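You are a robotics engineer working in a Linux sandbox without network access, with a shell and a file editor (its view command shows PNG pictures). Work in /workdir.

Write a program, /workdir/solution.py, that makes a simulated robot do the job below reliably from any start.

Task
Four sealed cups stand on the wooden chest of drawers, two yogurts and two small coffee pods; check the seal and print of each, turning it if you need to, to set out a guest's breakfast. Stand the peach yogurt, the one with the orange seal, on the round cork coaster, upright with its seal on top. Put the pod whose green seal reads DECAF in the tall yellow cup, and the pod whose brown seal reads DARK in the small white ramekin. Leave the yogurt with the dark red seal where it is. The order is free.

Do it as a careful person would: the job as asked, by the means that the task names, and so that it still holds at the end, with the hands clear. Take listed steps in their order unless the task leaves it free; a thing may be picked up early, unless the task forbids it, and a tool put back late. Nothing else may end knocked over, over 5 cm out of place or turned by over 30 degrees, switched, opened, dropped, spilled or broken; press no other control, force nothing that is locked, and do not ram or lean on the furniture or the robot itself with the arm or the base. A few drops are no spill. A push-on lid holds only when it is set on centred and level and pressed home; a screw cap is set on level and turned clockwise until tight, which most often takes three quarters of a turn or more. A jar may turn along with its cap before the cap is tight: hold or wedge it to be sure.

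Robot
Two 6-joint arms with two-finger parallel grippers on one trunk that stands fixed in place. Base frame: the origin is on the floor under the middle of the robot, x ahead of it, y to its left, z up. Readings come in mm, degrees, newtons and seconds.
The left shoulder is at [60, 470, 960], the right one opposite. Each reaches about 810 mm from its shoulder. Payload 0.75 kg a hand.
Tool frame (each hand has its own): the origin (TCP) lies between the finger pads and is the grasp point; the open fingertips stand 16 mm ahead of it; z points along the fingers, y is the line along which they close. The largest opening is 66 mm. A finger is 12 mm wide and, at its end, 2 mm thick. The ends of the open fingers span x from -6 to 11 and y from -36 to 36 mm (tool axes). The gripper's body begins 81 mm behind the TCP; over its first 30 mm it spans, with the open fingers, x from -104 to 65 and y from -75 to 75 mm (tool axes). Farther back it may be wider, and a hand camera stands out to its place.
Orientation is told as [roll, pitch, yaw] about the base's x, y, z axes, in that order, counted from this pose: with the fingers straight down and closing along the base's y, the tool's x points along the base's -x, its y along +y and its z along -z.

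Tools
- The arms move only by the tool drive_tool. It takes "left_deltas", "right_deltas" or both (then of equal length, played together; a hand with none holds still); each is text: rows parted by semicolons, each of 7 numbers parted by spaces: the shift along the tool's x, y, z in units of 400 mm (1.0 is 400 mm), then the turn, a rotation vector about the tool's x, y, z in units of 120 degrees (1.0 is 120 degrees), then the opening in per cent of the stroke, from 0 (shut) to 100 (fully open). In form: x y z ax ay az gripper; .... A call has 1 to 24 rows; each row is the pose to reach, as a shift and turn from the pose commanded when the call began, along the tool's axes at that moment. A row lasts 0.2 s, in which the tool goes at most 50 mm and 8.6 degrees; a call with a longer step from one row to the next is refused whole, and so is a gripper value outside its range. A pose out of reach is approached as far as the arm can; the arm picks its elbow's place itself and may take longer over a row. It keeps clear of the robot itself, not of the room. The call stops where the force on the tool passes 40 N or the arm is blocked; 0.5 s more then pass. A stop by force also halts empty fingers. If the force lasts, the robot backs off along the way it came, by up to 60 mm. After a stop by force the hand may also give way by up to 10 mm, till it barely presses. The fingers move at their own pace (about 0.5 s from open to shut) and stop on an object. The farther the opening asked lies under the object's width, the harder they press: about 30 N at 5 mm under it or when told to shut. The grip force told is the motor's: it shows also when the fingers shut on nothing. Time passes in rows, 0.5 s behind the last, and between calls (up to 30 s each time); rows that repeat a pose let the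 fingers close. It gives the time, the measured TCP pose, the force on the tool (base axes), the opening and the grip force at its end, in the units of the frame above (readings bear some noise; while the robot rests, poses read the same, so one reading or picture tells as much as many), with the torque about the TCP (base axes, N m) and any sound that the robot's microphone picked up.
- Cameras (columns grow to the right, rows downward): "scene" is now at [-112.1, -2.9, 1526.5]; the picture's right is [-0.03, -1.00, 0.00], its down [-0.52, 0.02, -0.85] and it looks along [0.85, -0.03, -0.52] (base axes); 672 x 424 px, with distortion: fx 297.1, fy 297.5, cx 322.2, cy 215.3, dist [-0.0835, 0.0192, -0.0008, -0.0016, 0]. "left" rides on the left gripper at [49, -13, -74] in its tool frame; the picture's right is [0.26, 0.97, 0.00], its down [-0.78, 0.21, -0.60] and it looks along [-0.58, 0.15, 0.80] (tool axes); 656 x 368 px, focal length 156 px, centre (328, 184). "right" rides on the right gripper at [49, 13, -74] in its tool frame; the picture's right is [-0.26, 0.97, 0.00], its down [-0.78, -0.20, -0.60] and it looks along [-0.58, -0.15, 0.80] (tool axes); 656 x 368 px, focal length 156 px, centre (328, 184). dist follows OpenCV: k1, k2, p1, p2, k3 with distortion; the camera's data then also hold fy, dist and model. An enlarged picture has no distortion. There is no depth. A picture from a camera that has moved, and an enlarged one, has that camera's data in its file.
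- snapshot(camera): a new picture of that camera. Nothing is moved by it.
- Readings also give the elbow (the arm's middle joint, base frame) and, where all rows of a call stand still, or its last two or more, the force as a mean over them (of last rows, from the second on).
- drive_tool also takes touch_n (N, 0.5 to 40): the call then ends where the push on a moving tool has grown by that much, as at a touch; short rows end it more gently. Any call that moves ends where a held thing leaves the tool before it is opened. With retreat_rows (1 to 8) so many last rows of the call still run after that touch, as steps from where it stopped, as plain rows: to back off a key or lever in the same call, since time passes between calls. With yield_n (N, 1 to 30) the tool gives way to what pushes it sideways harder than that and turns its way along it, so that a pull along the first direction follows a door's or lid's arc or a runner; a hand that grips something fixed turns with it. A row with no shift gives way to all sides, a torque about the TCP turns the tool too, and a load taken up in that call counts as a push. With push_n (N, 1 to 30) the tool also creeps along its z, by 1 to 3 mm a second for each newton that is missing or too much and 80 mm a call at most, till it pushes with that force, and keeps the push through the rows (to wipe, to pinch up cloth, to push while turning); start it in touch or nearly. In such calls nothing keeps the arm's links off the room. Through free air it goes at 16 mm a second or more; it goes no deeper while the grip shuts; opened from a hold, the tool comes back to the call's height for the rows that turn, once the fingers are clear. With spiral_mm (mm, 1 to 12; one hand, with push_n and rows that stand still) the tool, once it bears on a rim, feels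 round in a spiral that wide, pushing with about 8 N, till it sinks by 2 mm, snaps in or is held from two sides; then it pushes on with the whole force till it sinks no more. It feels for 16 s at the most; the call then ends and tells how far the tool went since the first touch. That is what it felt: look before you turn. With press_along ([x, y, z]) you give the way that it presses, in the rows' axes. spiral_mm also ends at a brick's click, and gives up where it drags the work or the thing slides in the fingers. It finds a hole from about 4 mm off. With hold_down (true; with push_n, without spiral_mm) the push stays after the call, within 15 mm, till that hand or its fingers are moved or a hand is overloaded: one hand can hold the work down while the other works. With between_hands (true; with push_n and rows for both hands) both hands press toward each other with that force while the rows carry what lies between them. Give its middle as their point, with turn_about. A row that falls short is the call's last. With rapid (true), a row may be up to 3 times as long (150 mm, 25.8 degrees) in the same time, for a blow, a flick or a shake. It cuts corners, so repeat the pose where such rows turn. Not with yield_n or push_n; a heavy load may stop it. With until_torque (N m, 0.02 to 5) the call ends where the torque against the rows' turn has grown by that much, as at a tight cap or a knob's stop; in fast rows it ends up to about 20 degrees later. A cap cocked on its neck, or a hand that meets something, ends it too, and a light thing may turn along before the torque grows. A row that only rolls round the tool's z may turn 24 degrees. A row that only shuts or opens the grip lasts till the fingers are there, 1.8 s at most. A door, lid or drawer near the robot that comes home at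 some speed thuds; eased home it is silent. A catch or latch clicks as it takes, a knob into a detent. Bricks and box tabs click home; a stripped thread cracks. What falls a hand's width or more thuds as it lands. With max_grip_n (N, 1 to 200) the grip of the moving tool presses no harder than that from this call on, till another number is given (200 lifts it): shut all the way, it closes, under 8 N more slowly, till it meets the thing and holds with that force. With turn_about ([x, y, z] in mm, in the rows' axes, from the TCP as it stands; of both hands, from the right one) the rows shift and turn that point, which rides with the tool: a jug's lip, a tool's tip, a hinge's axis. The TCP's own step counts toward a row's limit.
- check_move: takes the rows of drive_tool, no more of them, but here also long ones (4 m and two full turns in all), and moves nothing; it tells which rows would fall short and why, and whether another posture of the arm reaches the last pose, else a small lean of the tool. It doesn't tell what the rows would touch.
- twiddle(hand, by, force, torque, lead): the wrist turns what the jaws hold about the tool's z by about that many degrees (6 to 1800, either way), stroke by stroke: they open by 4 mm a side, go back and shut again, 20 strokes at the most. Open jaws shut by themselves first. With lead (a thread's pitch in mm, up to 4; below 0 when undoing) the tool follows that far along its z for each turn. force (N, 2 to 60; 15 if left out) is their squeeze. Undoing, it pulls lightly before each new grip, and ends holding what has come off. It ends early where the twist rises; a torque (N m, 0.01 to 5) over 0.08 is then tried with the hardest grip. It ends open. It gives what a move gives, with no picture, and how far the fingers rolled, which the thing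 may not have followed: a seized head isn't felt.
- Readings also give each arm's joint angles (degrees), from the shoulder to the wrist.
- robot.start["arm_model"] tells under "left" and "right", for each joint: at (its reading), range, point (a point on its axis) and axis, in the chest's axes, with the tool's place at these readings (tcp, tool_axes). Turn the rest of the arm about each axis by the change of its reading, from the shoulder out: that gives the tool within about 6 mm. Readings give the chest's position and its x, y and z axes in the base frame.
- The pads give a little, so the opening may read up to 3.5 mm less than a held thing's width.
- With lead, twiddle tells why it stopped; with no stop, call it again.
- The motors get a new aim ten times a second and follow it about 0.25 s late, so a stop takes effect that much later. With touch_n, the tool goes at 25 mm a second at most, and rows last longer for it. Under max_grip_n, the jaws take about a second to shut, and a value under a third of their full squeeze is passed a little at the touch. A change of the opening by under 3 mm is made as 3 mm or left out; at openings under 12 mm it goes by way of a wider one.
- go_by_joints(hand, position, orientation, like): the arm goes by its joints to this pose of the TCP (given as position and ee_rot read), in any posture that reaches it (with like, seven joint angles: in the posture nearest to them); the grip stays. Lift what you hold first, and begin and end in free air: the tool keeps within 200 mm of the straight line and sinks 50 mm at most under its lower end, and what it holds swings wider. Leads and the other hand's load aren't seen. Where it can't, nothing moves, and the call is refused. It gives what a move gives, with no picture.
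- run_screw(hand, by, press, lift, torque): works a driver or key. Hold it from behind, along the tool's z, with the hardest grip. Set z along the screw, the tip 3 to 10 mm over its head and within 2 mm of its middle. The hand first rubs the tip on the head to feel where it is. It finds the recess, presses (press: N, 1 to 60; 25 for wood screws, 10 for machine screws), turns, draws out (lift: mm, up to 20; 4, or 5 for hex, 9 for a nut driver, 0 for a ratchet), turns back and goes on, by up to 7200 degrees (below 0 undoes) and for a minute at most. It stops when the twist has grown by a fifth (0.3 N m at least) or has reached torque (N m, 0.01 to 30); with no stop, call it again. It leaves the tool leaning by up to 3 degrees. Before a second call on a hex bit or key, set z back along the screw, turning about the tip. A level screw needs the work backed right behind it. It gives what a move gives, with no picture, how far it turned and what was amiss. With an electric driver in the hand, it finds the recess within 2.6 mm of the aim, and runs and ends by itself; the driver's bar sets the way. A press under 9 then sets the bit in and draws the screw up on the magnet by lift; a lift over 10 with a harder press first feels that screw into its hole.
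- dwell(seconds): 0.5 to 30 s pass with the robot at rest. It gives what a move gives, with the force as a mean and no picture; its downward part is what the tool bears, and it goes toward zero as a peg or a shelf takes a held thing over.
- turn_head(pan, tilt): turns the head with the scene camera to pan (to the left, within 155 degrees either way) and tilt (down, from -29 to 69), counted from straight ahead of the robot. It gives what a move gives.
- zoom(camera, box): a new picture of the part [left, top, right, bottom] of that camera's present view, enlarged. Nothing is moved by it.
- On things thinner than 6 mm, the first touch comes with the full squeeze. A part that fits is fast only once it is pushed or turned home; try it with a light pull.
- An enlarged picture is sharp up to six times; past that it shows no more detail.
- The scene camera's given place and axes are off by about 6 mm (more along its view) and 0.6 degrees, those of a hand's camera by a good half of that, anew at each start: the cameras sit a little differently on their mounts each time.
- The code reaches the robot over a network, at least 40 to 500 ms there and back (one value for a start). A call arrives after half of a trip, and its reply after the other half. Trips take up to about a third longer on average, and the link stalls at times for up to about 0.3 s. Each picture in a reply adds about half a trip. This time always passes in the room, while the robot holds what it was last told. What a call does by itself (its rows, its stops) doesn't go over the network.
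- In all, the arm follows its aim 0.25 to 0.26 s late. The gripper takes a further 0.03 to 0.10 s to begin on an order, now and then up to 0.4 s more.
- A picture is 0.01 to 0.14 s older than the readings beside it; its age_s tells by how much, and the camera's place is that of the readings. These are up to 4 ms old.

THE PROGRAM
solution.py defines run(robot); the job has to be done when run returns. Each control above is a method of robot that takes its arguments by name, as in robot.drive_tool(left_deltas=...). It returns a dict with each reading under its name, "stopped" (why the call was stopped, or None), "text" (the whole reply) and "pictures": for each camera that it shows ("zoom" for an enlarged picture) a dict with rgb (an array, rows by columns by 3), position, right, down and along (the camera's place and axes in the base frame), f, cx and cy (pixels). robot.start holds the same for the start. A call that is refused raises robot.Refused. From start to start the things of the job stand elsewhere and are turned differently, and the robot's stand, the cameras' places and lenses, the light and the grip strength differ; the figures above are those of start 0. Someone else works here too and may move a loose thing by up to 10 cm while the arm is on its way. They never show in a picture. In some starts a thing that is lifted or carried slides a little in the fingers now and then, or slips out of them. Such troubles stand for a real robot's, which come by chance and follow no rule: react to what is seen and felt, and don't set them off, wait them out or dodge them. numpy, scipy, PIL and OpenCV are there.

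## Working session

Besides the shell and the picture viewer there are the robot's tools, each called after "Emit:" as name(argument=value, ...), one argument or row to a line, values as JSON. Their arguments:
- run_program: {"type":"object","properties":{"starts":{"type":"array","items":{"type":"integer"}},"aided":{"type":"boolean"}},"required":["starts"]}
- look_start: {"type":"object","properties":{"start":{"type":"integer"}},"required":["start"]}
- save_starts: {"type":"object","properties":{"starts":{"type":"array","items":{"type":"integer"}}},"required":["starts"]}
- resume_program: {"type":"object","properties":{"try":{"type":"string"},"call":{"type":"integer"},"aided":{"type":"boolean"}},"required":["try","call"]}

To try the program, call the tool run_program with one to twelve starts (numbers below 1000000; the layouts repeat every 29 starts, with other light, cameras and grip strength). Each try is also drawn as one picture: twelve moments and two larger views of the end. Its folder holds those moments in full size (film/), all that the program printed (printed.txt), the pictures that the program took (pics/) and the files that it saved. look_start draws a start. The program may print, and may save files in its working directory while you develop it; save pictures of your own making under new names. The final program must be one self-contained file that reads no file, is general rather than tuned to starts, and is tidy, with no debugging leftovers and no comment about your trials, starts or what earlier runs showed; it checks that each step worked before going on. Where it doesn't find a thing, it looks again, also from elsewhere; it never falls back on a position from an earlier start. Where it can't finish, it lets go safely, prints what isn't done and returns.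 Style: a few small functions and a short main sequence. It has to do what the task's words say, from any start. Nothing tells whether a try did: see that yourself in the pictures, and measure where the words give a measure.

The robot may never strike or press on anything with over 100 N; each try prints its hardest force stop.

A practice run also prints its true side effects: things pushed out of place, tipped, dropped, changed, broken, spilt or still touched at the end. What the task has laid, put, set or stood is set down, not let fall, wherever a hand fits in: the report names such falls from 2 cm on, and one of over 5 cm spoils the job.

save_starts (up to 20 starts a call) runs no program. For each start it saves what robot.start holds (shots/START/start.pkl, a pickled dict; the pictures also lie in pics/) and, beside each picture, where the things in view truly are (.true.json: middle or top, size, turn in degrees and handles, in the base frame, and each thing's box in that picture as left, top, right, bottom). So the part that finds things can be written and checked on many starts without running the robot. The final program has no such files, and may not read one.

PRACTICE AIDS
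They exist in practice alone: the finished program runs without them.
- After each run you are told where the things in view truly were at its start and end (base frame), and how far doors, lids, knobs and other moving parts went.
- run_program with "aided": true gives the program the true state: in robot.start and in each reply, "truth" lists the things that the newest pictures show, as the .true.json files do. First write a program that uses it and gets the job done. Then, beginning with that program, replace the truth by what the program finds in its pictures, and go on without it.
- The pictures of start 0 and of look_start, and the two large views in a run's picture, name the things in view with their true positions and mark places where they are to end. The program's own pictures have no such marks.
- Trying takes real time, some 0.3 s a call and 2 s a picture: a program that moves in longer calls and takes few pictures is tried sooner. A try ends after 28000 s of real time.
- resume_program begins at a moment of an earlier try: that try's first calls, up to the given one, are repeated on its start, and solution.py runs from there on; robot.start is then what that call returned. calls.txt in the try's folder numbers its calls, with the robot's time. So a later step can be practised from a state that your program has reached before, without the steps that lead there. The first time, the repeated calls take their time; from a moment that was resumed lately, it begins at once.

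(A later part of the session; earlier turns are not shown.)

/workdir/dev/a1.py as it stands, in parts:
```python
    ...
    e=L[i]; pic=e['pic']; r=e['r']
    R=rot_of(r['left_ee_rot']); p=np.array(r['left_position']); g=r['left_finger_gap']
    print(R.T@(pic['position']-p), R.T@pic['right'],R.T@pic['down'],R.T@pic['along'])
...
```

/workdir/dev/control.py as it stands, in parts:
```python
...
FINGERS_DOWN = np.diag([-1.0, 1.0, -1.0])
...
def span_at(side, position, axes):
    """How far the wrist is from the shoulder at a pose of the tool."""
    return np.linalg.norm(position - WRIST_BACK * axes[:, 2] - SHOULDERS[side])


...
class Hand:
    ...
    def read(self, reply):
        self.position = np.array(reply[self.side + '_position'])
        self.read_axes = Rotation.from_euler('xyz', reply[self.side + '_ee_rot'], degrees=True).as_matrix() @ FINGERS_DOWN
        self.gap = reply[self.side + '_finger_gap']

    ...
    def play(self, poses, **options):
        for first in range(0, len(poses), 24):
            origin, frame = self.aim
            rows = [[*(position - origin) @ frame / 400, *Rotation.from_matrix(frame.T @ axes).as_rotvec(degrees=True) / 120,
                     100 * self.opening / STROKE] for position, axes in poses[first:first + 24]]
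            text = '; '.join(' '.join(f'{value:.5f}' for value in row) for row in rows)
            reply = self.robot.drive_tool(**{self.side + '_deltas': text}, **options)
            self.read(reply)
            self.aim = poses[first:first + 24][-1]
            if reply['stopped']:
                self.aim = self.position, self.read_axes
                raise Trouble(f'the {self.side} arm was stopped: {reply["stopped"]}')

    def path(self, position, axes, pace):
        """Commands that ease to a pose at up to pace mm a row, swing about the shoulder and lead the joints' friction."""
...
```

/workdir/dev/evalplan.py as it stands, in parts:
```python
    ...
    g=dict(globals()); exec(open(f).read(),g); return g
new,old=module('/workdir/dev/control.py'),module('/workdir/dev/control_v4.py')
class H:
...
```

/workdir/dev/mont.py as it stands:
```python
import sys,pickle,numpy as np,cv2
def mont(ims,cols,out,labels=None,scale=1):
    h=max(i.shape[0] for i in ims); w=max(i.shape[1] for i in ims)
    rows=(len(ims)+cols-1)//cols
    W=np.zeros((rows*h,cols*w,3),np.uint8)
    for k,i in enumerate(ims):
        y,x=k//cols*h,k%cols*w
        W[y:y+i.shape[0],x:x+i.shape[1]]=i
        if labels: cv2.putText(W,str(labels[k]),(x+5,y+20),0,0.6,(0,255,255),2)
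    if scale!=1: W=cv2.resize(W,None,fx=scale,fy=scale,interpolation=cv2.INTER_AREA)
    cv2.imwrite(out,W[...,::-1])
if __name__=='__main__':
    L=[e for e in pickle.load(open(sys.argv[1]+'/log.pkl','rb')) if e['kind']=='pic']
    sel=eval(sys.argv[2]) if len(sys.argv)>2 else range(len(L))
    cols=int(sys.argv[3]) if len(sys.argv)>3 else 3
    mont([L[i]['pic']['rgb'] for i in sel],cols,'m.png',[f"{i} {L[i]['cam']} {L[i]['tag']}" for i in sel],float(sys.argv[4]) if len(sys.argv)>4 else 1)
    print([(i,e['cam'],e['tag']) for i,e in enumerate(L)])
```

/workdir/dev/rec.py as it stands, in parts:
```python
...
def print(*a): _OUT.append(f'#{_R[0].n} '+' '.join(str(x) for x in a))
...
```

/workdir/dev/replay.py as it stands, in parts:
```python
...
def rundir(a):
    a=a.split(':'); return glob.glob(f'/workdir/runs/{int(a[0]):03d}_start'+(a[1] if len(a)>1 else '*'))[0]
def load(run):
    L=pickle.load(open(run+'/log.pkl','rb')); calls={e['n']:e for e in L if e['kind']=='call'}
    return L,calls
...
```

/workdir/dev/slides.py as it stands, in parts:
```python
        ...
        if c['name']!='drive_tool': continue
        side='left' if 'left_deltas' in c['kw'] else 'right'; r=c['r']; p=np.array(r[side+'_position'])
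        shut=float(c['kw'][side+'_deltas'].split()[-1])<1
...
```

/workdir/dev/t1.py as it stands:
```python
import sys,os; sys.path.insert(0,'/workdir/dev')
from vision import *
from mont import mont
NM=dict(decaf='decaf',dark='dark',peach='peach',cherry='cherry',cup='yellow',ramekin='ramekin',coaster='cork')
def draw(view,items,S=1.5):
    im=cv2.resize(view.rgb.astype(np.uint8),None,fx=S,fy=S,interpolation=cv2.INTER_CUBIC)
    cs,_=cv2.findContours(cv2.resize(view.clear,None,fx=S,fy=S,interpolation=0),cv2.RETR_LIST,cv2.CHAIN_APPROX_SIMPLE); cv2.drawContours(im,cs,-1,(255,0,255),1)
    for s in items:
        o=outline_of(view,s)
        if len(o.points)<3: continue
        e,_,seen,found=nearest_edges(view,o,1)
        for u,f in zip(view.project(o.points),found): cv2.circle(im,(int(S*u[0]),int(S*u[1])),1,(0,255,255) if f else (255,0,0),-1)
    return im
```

```bash
cd /workdir && python3 - <<'E'
import sys; sys.path.insert(0,'dev')
from replay import *
exec(open('dev/control.py').read())
np.set_printoptions(suppress=True,precision=1,linewidth=220)
for a,lo,hi in (('15:1071',34,44),('15:1072',16,30)):
    L,calls=load(rundir(a)); s=L[0]['r']
    ax=lambda r: Rotation.from_euler('xyz',r['left_ee_rot'],degrees=True).as_matrix()@FINGERS_DOWN
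    p,A=np.array(s['left_position']),ax(s)
    for n,c in calls.items():
        if c['name']!='drive_tool' or 'left_deltas' not in c['kw']: continue
        rows=np.array([[float(x) for x in r.split()] for r in c['kw']['left_deltas'].split(';')]); r=c['r']
        p,A=p+A@rows[-1,:3]*400,A@Rotation.from_rotvec(rows[-1,3:6]*120,degrees=True).as_matrix()
        if lo<=n<=hi or 120<=n<=126:
            print(a,n,len(rows),'aim',p,'aim-meas',p-r['left_position'],Rotation.from_matrix(A@ax(r).T).as_rotvec(degrees=True),'J',r['left_joint angles'],'span %.0f'%span_at('left',p,A))
            for l in r['text'].split('\n'):
                if 'reach' in l: print('     ',l)
        if r['stopped']: p,A=np.array(r['left_position']),ax(r)
    print([k for k in r])
E
grep -E "^#(1[6-9]|2[0-5]) " runs/015_start1072/out.txt | cut -c1-150;  grep -E "^#(3[5-9]|4[0-3]) " runs/015_start1071/out.txt | cut -c1-150
```

```text
15:1071 35 6 aim [ 481.9  135.9 1048.2] aim-meas [-2.3  3.4 17. ] [-1.9 -1.3  0.3] J [44.2, 33.1, 0.0, 48.7, -15.5, 89.6, 57.3] span 572
15:1071 36 5 aim [ 479.2  132.8 1047.2] aim-meas [-3.3  2.  17.3] [-1.9 -1.2 -0.3] J [44.4, 33.0, 0.0, 49.2, -15.5, 89.4, 57.6] span 571
15:1071 37 4 aim [ 479.2  132.8 1047.2] aim-meas [-2.9  1.8 16.8] [-1.9 -1.2 -0.3] J [44.5, 32.9, 0.0, 49.2, -15.5, 89.4, 57.6] span 571
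15:1071 38 11 aim [ 476.4  138.3 1169.4] aim-meas [-6.3  8.2 74.8] [-2.1 -2.1  0.3] J [44.5, 44.4, 0.0, 15.1, -16.7, 111.1, 51.2] span 632
      left hand out of reach, approached as far as the arm can: row 6 (row 6: the arm is stretched; short by 8.0 mm and 0.0 degrees)
15:1071 39 6 aim [ 457.   157.5 1199.8] aim-meas [-6.8  9.3 73.1] [-2.  -2.   0.3] J [44.5, 35.9, 0.0, 24.2, -16.7, 110.4, 51.5] span 632
15:1071 40 5 aim [ 464.4  151.2 1183. ] aim-meas [-6.8  8.5 73.7] [-2.2 -1.8 -0.1] J [44.5, 41.0, 0.0, 18.4, -17.3, 112.9, 50.9] span 633
15:1071 41 23 aim [ 464.5  105.7 1202.6] aim-meas [-10.6  11.6  86.7] [-3.4 -2.9 -0.3] J [42.6, 4.0, 0.0, 101.2, -24.4, 2.9, 23.5] span 454
15:1071 42 5 aim [ 474.8   98.9 1205.7] aim-meas [-4.8  7.7 77.2] [-2.2 -2.   0.2] J [42.3, 4.7, 0.0, 95.9, -3.9, 10.3, 3.0] span 478
15:1071 43 5 aim [ 470.9   94.4 1219.8] aim-meas [-8.7  6.8 80.9] [-2.8 -2.5 -0.2] J [42.6, 4.7, 0.0, 94.0, -3.3, 11.8, 2.4] span 484
15:1071 120 16 aim [ 337.2   97.2 1202.8] aim-meas [-7.8  5.4 72.1] [-2.4 -1.8 -0.3] J [53.6, -2.6, 0.0, 88.5, -1.6, 54.1, 0.0] span 509
15:1071 122 8 aim [ 313.5  112.9 1106.3] aim-meas [-6.8  4.2 77.2] [-3.5 -2.4 -0.3] J [60.6, -8.7, 0.0, 121.9, -45.6, 20.3, 53.4] span 372
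15:1071 123 5 aim [ 300.7  130.1 1137.8] aim-meas [-5.5  6.8 76.9] [-3.4 -2.4  0.2] J [61.2, -14.8, 0.0, 121.9, -36.4, 24.1, 43.4] span 378
15:1071 125 5 aim [ 340.    82.1 1101. ] aim-meas [-2.3  1.4 72.6] [-2.7 -2.  -0.1] J [59.6, -2.6, 0.0, 116.9, -53.1, 17.1, 61.5] span 393
15:1071 126 5 aim [ 323.5  103.8 1083.9] aim-meas [-6.2  7.  66.8] [-2.1 -0.8  0.6] J [59.9, -5.0, 0.0, 120.3, -47.9, 18.0, 54.9] span 375
['stopped', 'text', 'time', 'left_position', 'left_ee_rot', 'left_force', 'left_moment', 'left_finger_gap', 'left_gripper_force', 'left_joint angles', 'left_elbow', 'right_position', 'right_ee_rot', 'right_force', 'right_moment', 'right_finger_gap', 'right_gripper_force', 'right_joint angles', 'right_elbow', "left joints allow a turn about the tool's z of", 'chest position', 'chest axes', 'head pan, tilt', 'truth']
15:1072 16 4 aim [ 341.4  296.8 1035.1] aim-meas [ 0.3 -1.7  0.5] [-0.3  0.3 -0.1] J [36.0, -34.5, 0.0, 143.3, -28.0, 16.6, 27.8] span 247
15:1072 17 5 aim [ 341.1  298.2 1078.5] aim-meas [-0.1 -0.4  8.6] [-0.8 -0.8 -0.2] J [36.3, -36.7, 0.0, 137.9, -20.7, 23.4, 19.9] span 275
15:1072 18 7 aim [ 397.2  238.7 1072.7] aim-meas [ 2.6 -0.2  2.6] [-0.5 -0.3 -0.1] J [34.1, -21.6, 0.0, 135.3, -20.3, -3.3, 16.5] span 286
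15:1072 19 7 aim [ 394.1  243.2 1150.4] aim-meas [-3.2  1.6 67.7] [-1.3 -1.2 -0.6] J [34.0, -22.5, 0.0, 133.6, -23.5, -0.7, 19.6] span 333
      left hand out of reach, approached as far as the arm can: row 2 (row 2: the arm can't take that pose from this posture; short by 7.0 mm and 0.0 degrees)
15:1072 20 6 aim [ 382.7  250.9 1203.5] aim-meas [-3.1  4.4 66.4] [-1.2 -1.2 -0.2] J [34.3, -28.1, 0.0, 126.9, 1.7, 11.7, -5.6] span 368
15:1072 21 5 aim [ 405.5  238.6 1196. ] aim-meas [ 0.9  1.6 58.5] [-0.8 -0.5  0.1] J [33.7, -24.0, 0.0, 124.8, 5.6, 8.1, -9.6] span 373
15:1072 22 4 aim [ 426.8  214.7 1196. ] aim-meas [-0.  -1.1 58.8] [-0.4 -0.5 -0.1] J [34.9, -18.0, 0.0, 120.1, -3.8, 6.6, 0.5] span 393
15:1072 23 5 aim [ 424.3  216.5 1207.5] aim-meas [-3.   2.9 63.4] [-1.  -0.8 -0.2] J [35.4, -18.0, 0.0, 118.5, -7.6, 8.5, 4.0] span 399
15:1072 24 12 aim [ 528.8   85.6 1191.1] aim-meas [-2.2 -0.1 57.8] [-0.3 -0.3 -0.4] J [40.9, 12.9, 0.0, 82.9, -17.4, 17.4, 15.4] span 520
15:1072 25 5 aim [ 523.3   94.4 1228.7] aim-meas [-6.5  7.  76.7] [-1.8 -1.6 -0.3] J [40.9, 11.7, 0.0, 82.7, -20.0, 16.0, 17.9] span 521
15:1072 26 8 aim [ 480.5  125.5 1192. ] aim-meas [-7.5  5.  70.6] [-1.3 -1.2 -0.4] J [41.5, 3.3, 0.0, 96.5, -22.4, 16.5, 20.3] span 476
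15:1072 27 5 aim [ 478.6  129.2 1210.7] aim-meas [-6.   4.5 75.7] [-1.8 -1.6 -0.3] J [41.6, 2.1, 0.0, 95.0, -20.2, 19.7, 17.8] span 485
15:1072 28 18 aim [ 194.2  381.7 1152.3] aim-meas [-1.4  2.8 59.5] [-0.7 -0.2 -0.2] J [47.1, -59.4, 0.0, 130.7, -11.1, 77.4, 9.8] span 362
15:1072 123 17 aim [ 343.    93.9 1191. ] aim-meas [-2.9  0.4 57.3] [-0.5  0.1 -0.2] J [55.3, -2.8, 0.0, 88.5, -7.3, 54.3, 1.1] span 512
15:1072 125 8 aim [ 318.9  113.3 1110.2] aim-meas [-4.9  3.  64.7] [-1.5 -0.5 -0.6] J [61.7, -9.5, 0.0, 120.0, -48.3, 24.4, 53.7] span 384
15:1072 126 5 aim [ 310.9  128.3 1126.7] aim-meas [-3.4  3.6 67.1] [-1.5 -0.4 -0.3] J [61.8, -13.2, 0.0, 120.0, -40.5, 28.2, 45.0] span 390
['stopped', 'text', 'time', 'left_position', 'left_ee_rot', 'left_force', 'left_moment', 'left_finger_gap', 'left_gripper_force', 'left_joint angles', 'left_elbow', 'right_position', 'right_ee_rot', 'right_force', 'right_moment', 'right_finger_gap', 'right_gripper_force', 'right_joint angles', 'right_elbow', "left joints allow a turn about the tool's z of", 'chest position', 'chest axes', 'head pan, tilt', 'stops so far', 'truth']
#16   grip 0 gap 40.3
#16 NOTE drop decaf 0.29
#17         T decaf [342.0, 303.0, 1057.0] 1
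#17      glide l [ 341.  298. 1068.] miss [-0.1 -0.1 -2.3] gap 40.3
#18         T decaf [402.0, 248.0, 1060.0] 14
#18      glide l [ 393.  240. 1068.] miss [-1.3  0.8 -2.5] gap 40.3
#19 NOTE drive_tool   ["left hand out of reach, approached as far as the arm can: row 2 (row 2: the arm can't take that pose from this posture; short 
#19         T decaf [403.0, 249.0, 1072.0] 14
#19      glide l [ 395.  239. 1135.] miss [-2.7 -2.7 52.3] gap 40.3
#20         T decaf [392.0, 253.0, 1127.0] 14
#20      glide l [ 395.  239. 1135.] miss [ 8.8 -7.6 -2.1] gap 40.3
#21         T decaf [412.0, 245.0, 1128.0] 15
#21      glide l [ 395.  239. 1135.] miss [-10.    1.9  -2.5] gap 40.3
#22 NOTE drive_tool   ['heard: thud']
#22         T decaf [449.0, 217.0, 1020.0] 84
#23      glide l [ 427.  216. 1147.] miss [-0.5  2.2  2.4] gap 15.5
#24      glide l [ 530.   87. 1147.] miss [-1.4  1.3 13.2] gap 0.0
#25      glide l [ 530.   87. 1147.] miss [-0.2 -0.4 -5.5] gap 0.0
#25 TROUBLE place the decaf has left the fingers
#35         T yellow [523.0, 52.0, 1043.0] 0
#35      glide l [ 483.  131. 1030.] miss [-1.5 -1.5 -1.4] gap 66.0
#36      glide l [ 483.  131. 1030.] miss [ 0.2  0.2 -0.1] gap 66.0
#37   grip 0 gap 39.0
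#38 NOTE drive_tool   ['left hand out of reach, approached as far as the arm can: row 6 (row 6: the arm is stretched; short by 8.0 mm and 0.0 degrees)
#38         T decaf [485.0, 134.0, 1085.0] 84
#38      glide l [ 482.  131. 1142.] miss [-0.6  0.9 47.7] gap 39.0
#39         T decaf [465.0, 152.0, 1117.0] 84
#39      glide l [ 482.  131. 1142.] miss [ 18.3 -17.2  15.6] gap 39.0
#40         T decaf [473.0, 147.0, 1099.0] 84
#40      glide l [ 482.  131. 1142.] miss [ 10.9 -11.7  33. ] gap 39.0
#41         T decaf [491.0, 94.0, 1117.0] 26
#41      glide l [ 480.   88. 1142.] miss [ 5.  -6.2 26.4] gap 37.4
#42         T decaf [495.0, 91.0, 1130.0] 29
#42      glide l [ 480.   88. 1142.] miss [ 0.5 -3.3 13.8] gap 37.4
#43         T decaf [495.0, 87.0, 1141.0] 29
#43      glide l [ 480.   88. 1142.] miss [0.5 0.3 3.4] gap 37.4
```

```bash
cd /workdir && cat build.sh && wc -l dev/vision.py dev/control.py && cat dev/control.py
```

```text
#!/bin/sh
cd /workdir
if [ "$1" = final ]; then cat dev/vision.py dev/control.py > solution.py; else cat dev/vision.py dev/control.py $1 dev/rec.py > solution.py; fi
python3 -c "import ast;ast.parse(open('solution.py').read())"
  320 dev/vision.py
  463 dev/control.py
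  783 total


SHOULDERS = {'left': np.array([60.0, 470, 960]), 'right': np.array([60.0, -470, 960])}
FINGERS_DOWN = np.diag([-1.0, 1.0, -1.0])
UPPER_ARM, FOREARM, WRIST_BACK = 306, 300, 200
STRETCHED, FULL_SPAN = 530, 595
STROKE = 66
PAD = np.array([2.0, 0, 8])
HAND_POINTS = np.concatenate([*both_fingers(np.linspace([5, 3, 16], [24, 29, -60], 7), STROKE),
                              grid([25, 75, 15], 12.5) + [0, 0, -96], grid([15, 30, 15], 15) + [50, 0, -92],
                              grid([35, 35, 70], 35) + [0, 0, -190]])

AREAS, AREA_SPREAD = [np.array([490, y, TOP]) for y in (-240, 40, 320)], np.array([190, 170, 0])
TUMBLED = [unit(np.array([0.01, 0, -1])), *unit(radials(np.arange(12) * np.pi / 6) + 0.12 * UP)]
FLOOR, CLEARANCE = 5.5, 27
SWINGS = range(-40, 41, 10)

# How a thing is moved: the hand's possible tilts, the grip's height over the thing's centre and its force,
# how far short of the target the hand first stops to see it, and how high the hand stays over the target's rim.
Job = namedtuple('Job', 'name target tilts grip_height force short over_rim')
JOBS = [Job('decaf', 'cup', range(35, 70, 3), 7, 10, 35, 17),
        Job('dark', 'ramekin', range(35, 70, 3), 7, 10, 0, 7),
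        Job('peach', 'coaster', [55], -15.5, 14, 0, 8)]
Way = namedtuple('Way', 'worth hand pick_axes place_axes')


class Trouble(Exception):
    """A step did not work out."""


def tool_axes(tilt, heading):
    """Fingers leaning out from straight down by tilt, toward heading (degrees), and closing level."""
    return Rotation.from_euler('yz', [-tilt, heading], degrees=True).as_matrix() @ FINGERS_DOWN


def polar(side, point):
    x, y = (point - SHOULDERS[side])[:2]
    return np.array([np.hypot(x, y), np.degrees(np.arctan2(y, x)), point[2]])


def from_polar(side, radius, bearing, z):
    return SHOULDERS[side] * [1, 1, 0] + radius * radials(np.radians(bearing)) + UP * z


def wrist_turn(bearing, axes):
    """The tool's turn from fingers down and facing out along bearing, as a rotation vector in degrees."""
    return Rotation.from_matrix(tool_axes(0, bearing).T @ axes).as_rotvec(degrees=True)


def span_at(side, position, axes):
    """How far the wrist is from the shoulder at a pose of the tool."""
    return np.linalg.norm(position - WRIST_BACK * axes[:, 2] - SHOULDERS[side])


def posture(side, position, axes):
    """The angles of waist, shoulder, elbow and wrist at a pose of the tool, with a point and the axis of each joint."""
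    shoulder, wrist = SHOULDERS[side], position - WRIST_BACK * axes[:, 2]
    radius, bearing, z = polar(side, wrist)
    out = radials(np.radians(bearing))
    span = min(span_at(side, position, axes), UPPER_ARM + FOREARM - 1)
    rise = np.arctan2(z - shoulder[2], radius) + np.arccos((UPPER_ARM ** 2 + span ** 2 - FOREARM ** 2) / (2 * UPPER_ARM * span))
    fold = np.arccos((span ** 2 - UPPER_ARM ** 2 - FOREARM ** 2) / (2 * UPPER_ARM * FOREARM))
    droop = np.arctan2(-axes[2, 2], axes[:, 2] @ out) + rise - fold
    elbow = shoulder + UPPER_ARM * (np.cos(rise) * out + np.sin(rise) * UP)
    joints = [(shoulder, UP), *((point, np.cross(UP, out)) for point in (shoulder, elbow, wrist))]
    return np.array([bearing, *np.degrees([-rise, fold, droop])]), joints


def lag_limits(radius):
    """How far waist, shoulder, elbow and wrist trail their command (degrees) while their angles fall and grow."""
    return np.array([[-0.15, -max(0.5, (radius - 170) / 180), -0.8, -0.35], [0.15, 0.35, 0.25, 0.2]])


def lead(side, position, axes, lag):
    """The pose to command so that joints which trail by lag leave the tool at the given pose."""
    for (point, axis), angle in zip(posture(side, position, axes)[1][::-1], lag[::-1]):
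        turn = Rotation.from_rotvec(axis * angle, degrees=True).as_matrix()
        position, axes = point + turn @ (position - point), turn @ axes
    return position, axes


class Hand:
    """One arm. Its axes are the read ones put right by what its camera has seen of upright things."""

    def __init__(self, robot, side):
        self.robot, self.side = robot, side
        self.twist, self.mount, self.load, self.opening = np.eye(3), None, None, STROKE
        self.read(robot.start)
        self.aim = self.position, self.read_axes

    def read(self, reply):
        self.position = np.array(reply[self.side + '_position'])
        self.read_axes = Rotation.from_euler('xyz', reply[self.side + '_ee_rot'], degrees=True).as_matrix() @ FINGERS_DOWN
        self.gap = reply[self.side + '_finger_gap']

    @property
    def axes(self):
        return self.read_axes @ self.twist

    def play(self, poses, **options):
        for first in range(0, len(poses), 24):
            origin, frame = self.aim
            rows = [[*(position - origin) @ frame / 400, *Rotation.from_matrix(frame.T @ axes).as_rotvec(degrees=True) / 120,
                     100 * self.opening / STROKE] for position, axes in poses[first:first + 24]]
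            text = '; '.join(' '.join(f'{value:.5f}' for value in row) for row in rows)
            reply = self.robot.drive_tool(**{self.side + '_deltas': text}, **options)
            self.read(reply)
            self.aim = poses[first:first + 24][-1]
            if reply['stopped']:
                self.aim = self.position, self.read_axes
                raise Trouble(f'the {self.side} arm was stopped: {reply["stopped"]}')

    def path(self, position, axes, pace):
        """Commands that ease to a pose at up to pace mm a row, swing about the shoulder and lead the joints' friction."""
        start, end = polar(self.side, self.position), polar(self.side, position)
        bent = wrist_turn(start[1], self.read_axes)
        turn = wrist_turn(end[1], axes @ self.twist.T) - bent
        length = np.linalg.norm((end - start) * [1, np.radians(max(start[0], end[0])), 1])
        count = max(4, int(1.6 * max(length / pace, (np.linalg.norm(turn) + abs(end[1] - start[1])) / 6)) + 1)
        angles = posture(self.side, self.position, self.read_axes)[0]
        lag = posture(self.side, *self.aim)[0] - angles
        excess = lag - np.clip(lag, *lag_limits(start[0]))
        excess = np.array([np.minimum(excess, 0), np.maximum(excess, 0)])
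        poses = []
        for share in (1 - np.cos(np.pi * np.arange(1, count + 1) / count)) / 2:
            spot = start + share * (end - start)
            wrist = Rotation.from_rotvec(bent + share * turn, degrees=True).as_matrix()
            pose = from_polar(self.side, *spot), tool_axes(0, spot[1]) @ wrist
            before, angles = angles, posture(self.side, *pose)[0]
            lag = np.clip(lag + np.clip(5 * (angles - before), -0.9, 0.9), *(lag_limits(spot[0]) + excess))
            poses.append(lead(self.side, *pose, lag))
        return poses + poses[-1:]

    def glide(self, position, axes=None, pace=35):
        """Go to a pose; a stretched arm reads its own friction as a large force, so it goes on after such a stop."""
        axes = self.axes if axes is None else axes
        for tries_left in range(7, -1, -1):
            try:
                return self.play(self.path(position, axes, pace))
            except Trouble:
                if not tries_left or span_at(self.side, self.position, self.read_axes) < STRETCHED:
                    raise

    def reach(self, position, axes, pace=35, within=3):
        """Glide to a pose, and again while the soft joints leave the tool off it."""
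        for _ in range(3):
            self.glide(position, axes, pace)
            if np.linalg.norm(position - self.position) < within:
                break

    def grip(self, opening, **options):
        self.opening = opening
        self.play([self.aim] * 4, **options)

    def rise(self, z, within):
        if self.position[2] < z - within:
            self.reach(np.append(self.position[:2], z), self.axes, 18, within)

    def rest(self):
        """Draw back to beside the chest, out of the head's view of it."""
        inward = -35 if self.side == 'left' else 35
        self.rise(1140, 12)
        bearing = polar(self.side, self.position)[1]
        if abs(bearing) < 10 or bearing * inward < 0:
            self.glide(from_polar(self.side, 180, bearing, 1160), tool_axes(40, bearing))
        self.glide(from_polar(self.side, 190, inward, 1160), tool_axes(40, inward))

    def look(self):
        picture = self.robot.snapshot(camera=self.side)['pictures'][self.side]
        if self.mount is None:
            mount, quality = mount_from_fingers(picture, self.side, self.gap)
            if quality < 0.7:
                raise Trouble('the fingers are not seen clearly')
            self.mount = mount
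        view = View(picture, self.position + self.axes @ self.mount, camera_mount(self.side)[1] @ self.axes.T)
        for finger in both_fingers(FINGER_HULL, self.gap):
            view.hide(self.position + finger @ self.axes.T)
        return view

    def sight(self, view, thing, spread, slack, lean):
        """Where a thing is as this arm reckons; how a standing thing seems to lean corrects the hand's axes."""
        seen = locate(view, thing, spread, slack, 8 if is_lying(thing) else lean)
        if seen.quality < 0.48:
            raise Trouble(f'the {thing.name} is not seen from the {self.side} hand')
        if is_lying(thing):
            return seen
        upright = turn_onto(seen.axis, thing.axis)
        self.twist = self.read_axes.T @ upright @ self.axes
        return thing._replace(centre=self.position + upright @ (seen.centre - self.position))

    def hold(self, thing):
        """Note how a thing rides with the tool, midway between the fingers."""
        self.load = thing._replace(centre=(thing.centre - self.position) @ self.axes * [1, 0, 1], axis=thing.axis @ self.axes)

    def held(self):
        return self.load._replace(centre=self.position + self.axes @ self.load.centre, axis=self.axes @ self.load.axis)

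    def is_holding(self):
        return self.load is not None and self.gap > 1.7 * SHAPES[self.load.name].foot

    def let_go(self):
        """Open no wider than needed, draw the fingers off the thing, and then open fully."""
        thing, self.load = self.held(), None
        self.grip(min(STROKE, 1.18 * self.gap))
        if thing.name in PODS:
            self.glide(self.position + 35 * UP, pace=10)
        else:
            if self.position[2] > thing.centre[2]:
                self.glide(np.append(self.position[:2], thing.centre[2] - 7), pace=8)
            self.glide(self.position + 18 * UP - 60 * unit(self.axes[:, 2] * [1, 1, 0]), pace=10)
        self.opening = STROKE

    def back_off(self):
        self.load = None
        if self.gap > 5:
            self.grip(STROKE)
        self.glide(self.position - 50 * self.axes[:, 2], pace=12)
        self.opening = STROKE


def is_lying(thing):
    return abs(thing.axis[2]) < 0.7


def apart(a, b):
    return np.linalg.norm((a - b)[..., :2], axis=-1)


def head_areas(robot):
    """Enlarged pictures of the chest's top from the head, each with the middle and the spread of what it covers."""
    scene = View(robot.snapshot(camera='scene')['pictures']['scene'])
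    for middle in AREAS:
        corners = scene.project(middle + (grid([1, 1, 0], 1) * (AREA_SPREAD + 45))[:, None] + [0 * UP, 80 * UP]).reshape(-1, 2)
        box = np.clip([*corners.min(0), *corners.max(0)], 0, scene.rgb.shape[1::-1] * 2)
        yield View(robot.zoom(camera='scene', box=[int(v) for v in box])['pictures']['zoom']), middle, AREA_SPREAD


def hand_areas(hand, known):
    """A picture from a raised hand less the known things, with the middle and the spread of each patch near it."""
    bearing = polar(hand.side, AREAS[1])[1]
    hand.glide(from_polar(hand.side, 340, bearing, 1220), tool_axes(35, bearing))
    view = hand.look()
    hand.rest()
    for seen in [locate(view, thing, [45, 45, 0], 8, 3) for thing in known]:
        view.hide(hull_of(seen))
    return [(view, middle, [65, 65, 0]) for middle in AREAS[1] + grid([130, 400, 0], 130) if apart(middle, view.position) < 450]


def search(areas, tumbled=None, known=()):
    """The things that stand on the chest, and the pod named as tumbled also where it lies or stands on its seal."""
    areas, things = list(areas), dict(known)
    for name, axes, least in [(name, [UP], 0.48) for name in SHAPES] + [(tumbled, TUMBLED, 0.74)] * (tumbled in PODS):
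        if name in things:
            continue
        height = SHAPES[name].height / 2
        guesses = [(view, Thing(name, middle + UP * height, axis), spread) for view, middle, spread in areas for axis in axes]
        seen, view = max(((locate(view, guess, spread, 8, 10 if is_lying(guess) else 1), view) for view, guess, spread in guesses),
                         key=lambda pair: pair[0].quality)
        if seen.quality > least:
            ray = seen.centre - view.position
            things[name] = seen._replace(centre=seen.centre + ray * (TOP + height - seen.centre[2]) / ray[2],
                                         axis=seen.axis if is_lying(seen) else axes[0])
            for view in {area[0] for area in areas}:
                view.hide(hull_of(seen))
    return things


def search_further(hands, things, job):
    """Look for what the head has missed from each hand in turn."""
    for hand in hands:
        if job.name not in things or job.target not in things:
            things = search(hand_areas(hand, things.values()), job.name, things)
    return things


def top_of(thing):
    return thing.centre[2] + SHAPES[thing.name].height / 2


def beside(points, thing):
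    """How far the points lie outside the upright cylinder round a thing."""
    return apart(points, thing.centre) - SHAPES[thing.name].cap * (1.3 if is_lying(thing) else 1)


def room_for(points, things):
    return np.min([np.maximum(beside(points, thing), points[:, 2] - top_of(thing)) for thing in things], initial=15)


def way_in(side, spot, tilt, swing, others):
    """The worth of a way in to a spot, by its room, its swing and the arm's stretch, and the tool's axes on it."""
    axes = tool_axes(tilt, polar(side, spot)[1] + swing)
    swept = spot + np.concatenate([HAND_POINTS - [0, 0, back] for back in (0, 30, 60, 90)]) @ axes.T
    room, span = room_for(swept, others), span_at(side, spot + 45 * UP, axes)
    if room < -15 or span > FULL_SPAN:
        return -np.inf, axes
    return room - 0.3 * abs(swing) * min(1, tilt / 35) - 0.15 * max(0, span - STRETCHED), axes


def approaches(thing, bearing, tilt):
    """The tilts and swings at which a thing may be taken; a lying one is taken square to its axis."""
    if not is_lying(thing):
        return [(min(tilt, 55), swing) for swing in SWINGS]
    along = np.degrees(np.arctan2(thing.axis[1], thing.axis[0])) - bearing
    swings = np.clip((along + np.arange(0, 360, 90)) % 360 - 180, -160, 160)
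    return [(tilt, swing) for tilt in (0, 15, 30, 45) for swing in swings if tilt == 0 or abs(swing) < 70]


def grip_point(job, thing):
    return thing.centre + UP * job.grip_height * thing.axis[2] ** 2


def plan(hands, things, job):
    """The hand and its axes for taking a thing and for putting it down upright, with the most room among the others."""
    thing, target = things[job.name], things[job.target]
    others = [other for other in things.values() if other.name != job.name]
    outsiders = [other for other in others if other.name != job.target]
    grip = grip_point(job, thing) + 4 * UP
    drop = np.append(target.centre[:2], max(top_of(target) + job.over_rim, grip[2] + FLOOR))
    ways = []
    for hand, tilt in product(hands, job.tilts):
        radius, bearing, _ = polar(hand.side, grip)
        there, place_axes = max((way_in(hand.side, drop, tilt, swing, outsiders) for swing in SWINGS), key=lambda way: way[0])
        for approach in approaches(thing, bearing, tilt):
            here, pick_axes = way_in(hand.side, grip, *approach, others)
            lean = np.degrees(np.arccos(min(1, abs(place_axes[2] @ pick_axes.T @ thing.axis))))
            worth = min(here, there) + 0.01 * here - 0.07 * tilt - 0.005 * radius - 0.5 * max(0, lean - 15)
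            ways.append(Way(worth, hand, pick_axes, place_axes))
    best = max(ways, key=lambda way: way.worth)
    if best.worth == -np.inf:
        raise Trouble(f'there is no clear way to take the {job.name} to the {job.target}')
    return best[1:]


def pick(hand, job, thing, axes):
    """Close in on a thing by sight, first from above, and grip it."""
    overhead = tool_axes(35, polar(hand.side, thing.centre)[1])
    hand.glide(np.append(thing.centre[:2], top_of(thing) + 10) - 75 * overhead[:, 2], overhead)
    thing = hand.sight(hand.look(), thing, [40, 40, 12], 8, 4)
    for back, spread, slack, lean in ((75, [20, 20, 10], 5, 2), (30, [12, 12, 6], 3, 1)):
        hand.reach(grip_point(job, thing) - axes @ (PAD + [0, 0, back]), axes, 20, back / 10)
        thing = hand.sight(hand.look(), thing, spread, slack, lean)
    hand.reach(grip_point(job, thing) - axes @ PAD, axes, 10, 2.5)
    hand.grip(0, max_grip_n=job.force)
    hand.hold(thing)
    if not hand.is_holding():
        raise Trouble(f'the {job.name} is not between the fingers')


def carry(hand, over, axes, things, within=7):
    """Lift the load clear of what lies on the way and take it to above a point."""
    shift = (over - axes @ hand.load.centre - hand.position) * [1, 1, 0]
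    points = np.concatenate([hull_of(hand.held()), *(hand.position + HAND_POINTS @ frame.T for frame in (hand.axes, axes))])
    swept = np.concatenate([points + share * shift for share in np.linspace(0, 1, 20)])
    depths = [top_of(thing) - swept[beside(swept, thing) < 6, 2].min(initial=np.inf) for thing in things]
    goal = hand.position + shift + UP * max(0, CLEARANCE + max([TOP - swept[:, 2].min(), *depths]))
    hand.rise(goal[2], 6)
    hand.reach(goal, axes, 25, within)


def look_past_load(hand):
    """Check how far the load has slid down in the fingers, and give a view of what lies round it."""
    if not hand.is_holding():
        raise Trouble(f'the {hand.load.name} has left the fingers')
    view, load = hand.look(), hand.held()
    seen = locate(view, load, [0, 0, 16], 3, 5)
    if seen.quality > 0.45:
        hand.hold(seen._replace(centre=np.append(load.centre[:2], min(seen.centre[2], load.centre[2] + 2))))
    view.hide(hull_of(hand.held()))
    return view


def set_down(hand, over, axes, floor, lowest=0):
    """Lower the load at a point till it is on the floor or the hand is as low as it may go, and let go."""
    hang = hand.position[2] - hull_of(hand.held())[:, 2].min()
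    hand.reach(np.append((over - axes @ hand.load.centre)[:2], max(floor + hang, lowest)), axes, 8)
    hand.let_go()


def place(hand, job, axes, things):
    """Bring the load over its target by sight and put it down there."""
    target, ahead = things[job.target], unit(axes[:, 2] * [1, 1, 0])
    for short, spread, slack in ((job.short, [30, 30, 10], 5), (0, [12, 12, 5], 3)):
        carry(hand, target.centre - short * ahead, axes, {**things, job.target: target}.values())
        target = hand.sight(look_past_load(hand), target, spread, slack, 3)
    carry(hand, target.centre, axes, [target], 5)
    set_down(hand, target.centre, axes, foot_of(target)[2] + FLOOR, top_of(target) + job.over_rim)


def put_back(robot, hand, origin, axes, things):
    """Stand the load on a free spot near where it was taken."""
    carry(hand, origin.centre, axes, things.values())
    others = [thing for thing in {**things, **search(head_areas(robot))}.values() if thing.name != origin.name]
    points = np.concatenate([HAND_POINTS @ axes.T + origin.centre - axes @ hand.load.centre, hull_of(origin)])
    shifts = [shift for shift in grid([75, 75, 0], 15) if shift[0] >= 0]
    shift = max(shifts, key=lambda shift: room_for(points + shift, others) - 0.1 * np.linalg.norm(shift))
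    carry(hand, origin.centre + shift, axes, others)
    set_down(hand, origin.centre + shift, axes, hull_of(origin)[:, 2].min())


def move(robot, hands, things, job):
    """Take a thing to its target; whatever happens, the hand ends empty and at rest."""
    hand, pick_axes, place_axes = plan(hands, things, job)
    try:
        pick(hand, job, things[job.name], pick_axes)
        origin = hand.held()
        offset = origin.centre - things[job.name].centre
        others = {name: thing._replace(centre=thing.centre + offset) for name, thing in things.items() if name != job.name}
        try:
            place(hand, job, place_axes, others)
        except Trouble:
            if hand.is_holding():
                put_back(robot, hand, origin, pick_axes, others)
            raise
    except Trouble:
        hand.back_off()
        raise
    finally:
        hand.rest()


def is_done(job, things, delivered):
    """Whether the thing is seen on or in its target; a pod let go inside counts if it is seen nowhere else."""
    if job.target not in things:
        return False
    if job.name not in things:
        return delivered and job.name in PODS
    return apart(things[job.name].centre, things[job.target].centre) < (25 if job.name in PODS else 15)


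def finish(robot, hands, job):
    """Look and move the thing till the job is seen to be done; if it cannot be done, give the reason."""
    delivered, reason = False, None
    for tries_left in range(5, -1, -1):
        things = search(head_areas(robot), job.name)
        if is_done(job, things, delivered):
            return None
        if not tries_left:
            return reason
        try:
            things = search_further(hands, things, job)
            for name in (job.name, job.target):
                if name not in things:
                    return f'the {name} is not found'
            if not is_done(job, things, delivered):
                delivered = False
                move(robot, hands, things, job)
            delivered, reason = True, 'it is not seen in its place afterwards'
        except (Trouble, robot.Refused) as trouble:
            reason = str(trouble)


def run(robot):
    robot.turn_head(pan=5, tilt=42)
    hands = [Hand(robot, side) for side in SHOULDERS]
    for hand in hands:
        hand.rest()
    failed = [job for job in JOBS if finish(robot, hands, job)]
    things = search(head_areas(robot))
    for job in JOBS:
        if job in failed or not is_done(job, things, True):
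            reason = finish(robot, hands, job)
            if reason:
                print(f'Not done: {job.name} to {job.target}; {reason}.')
```

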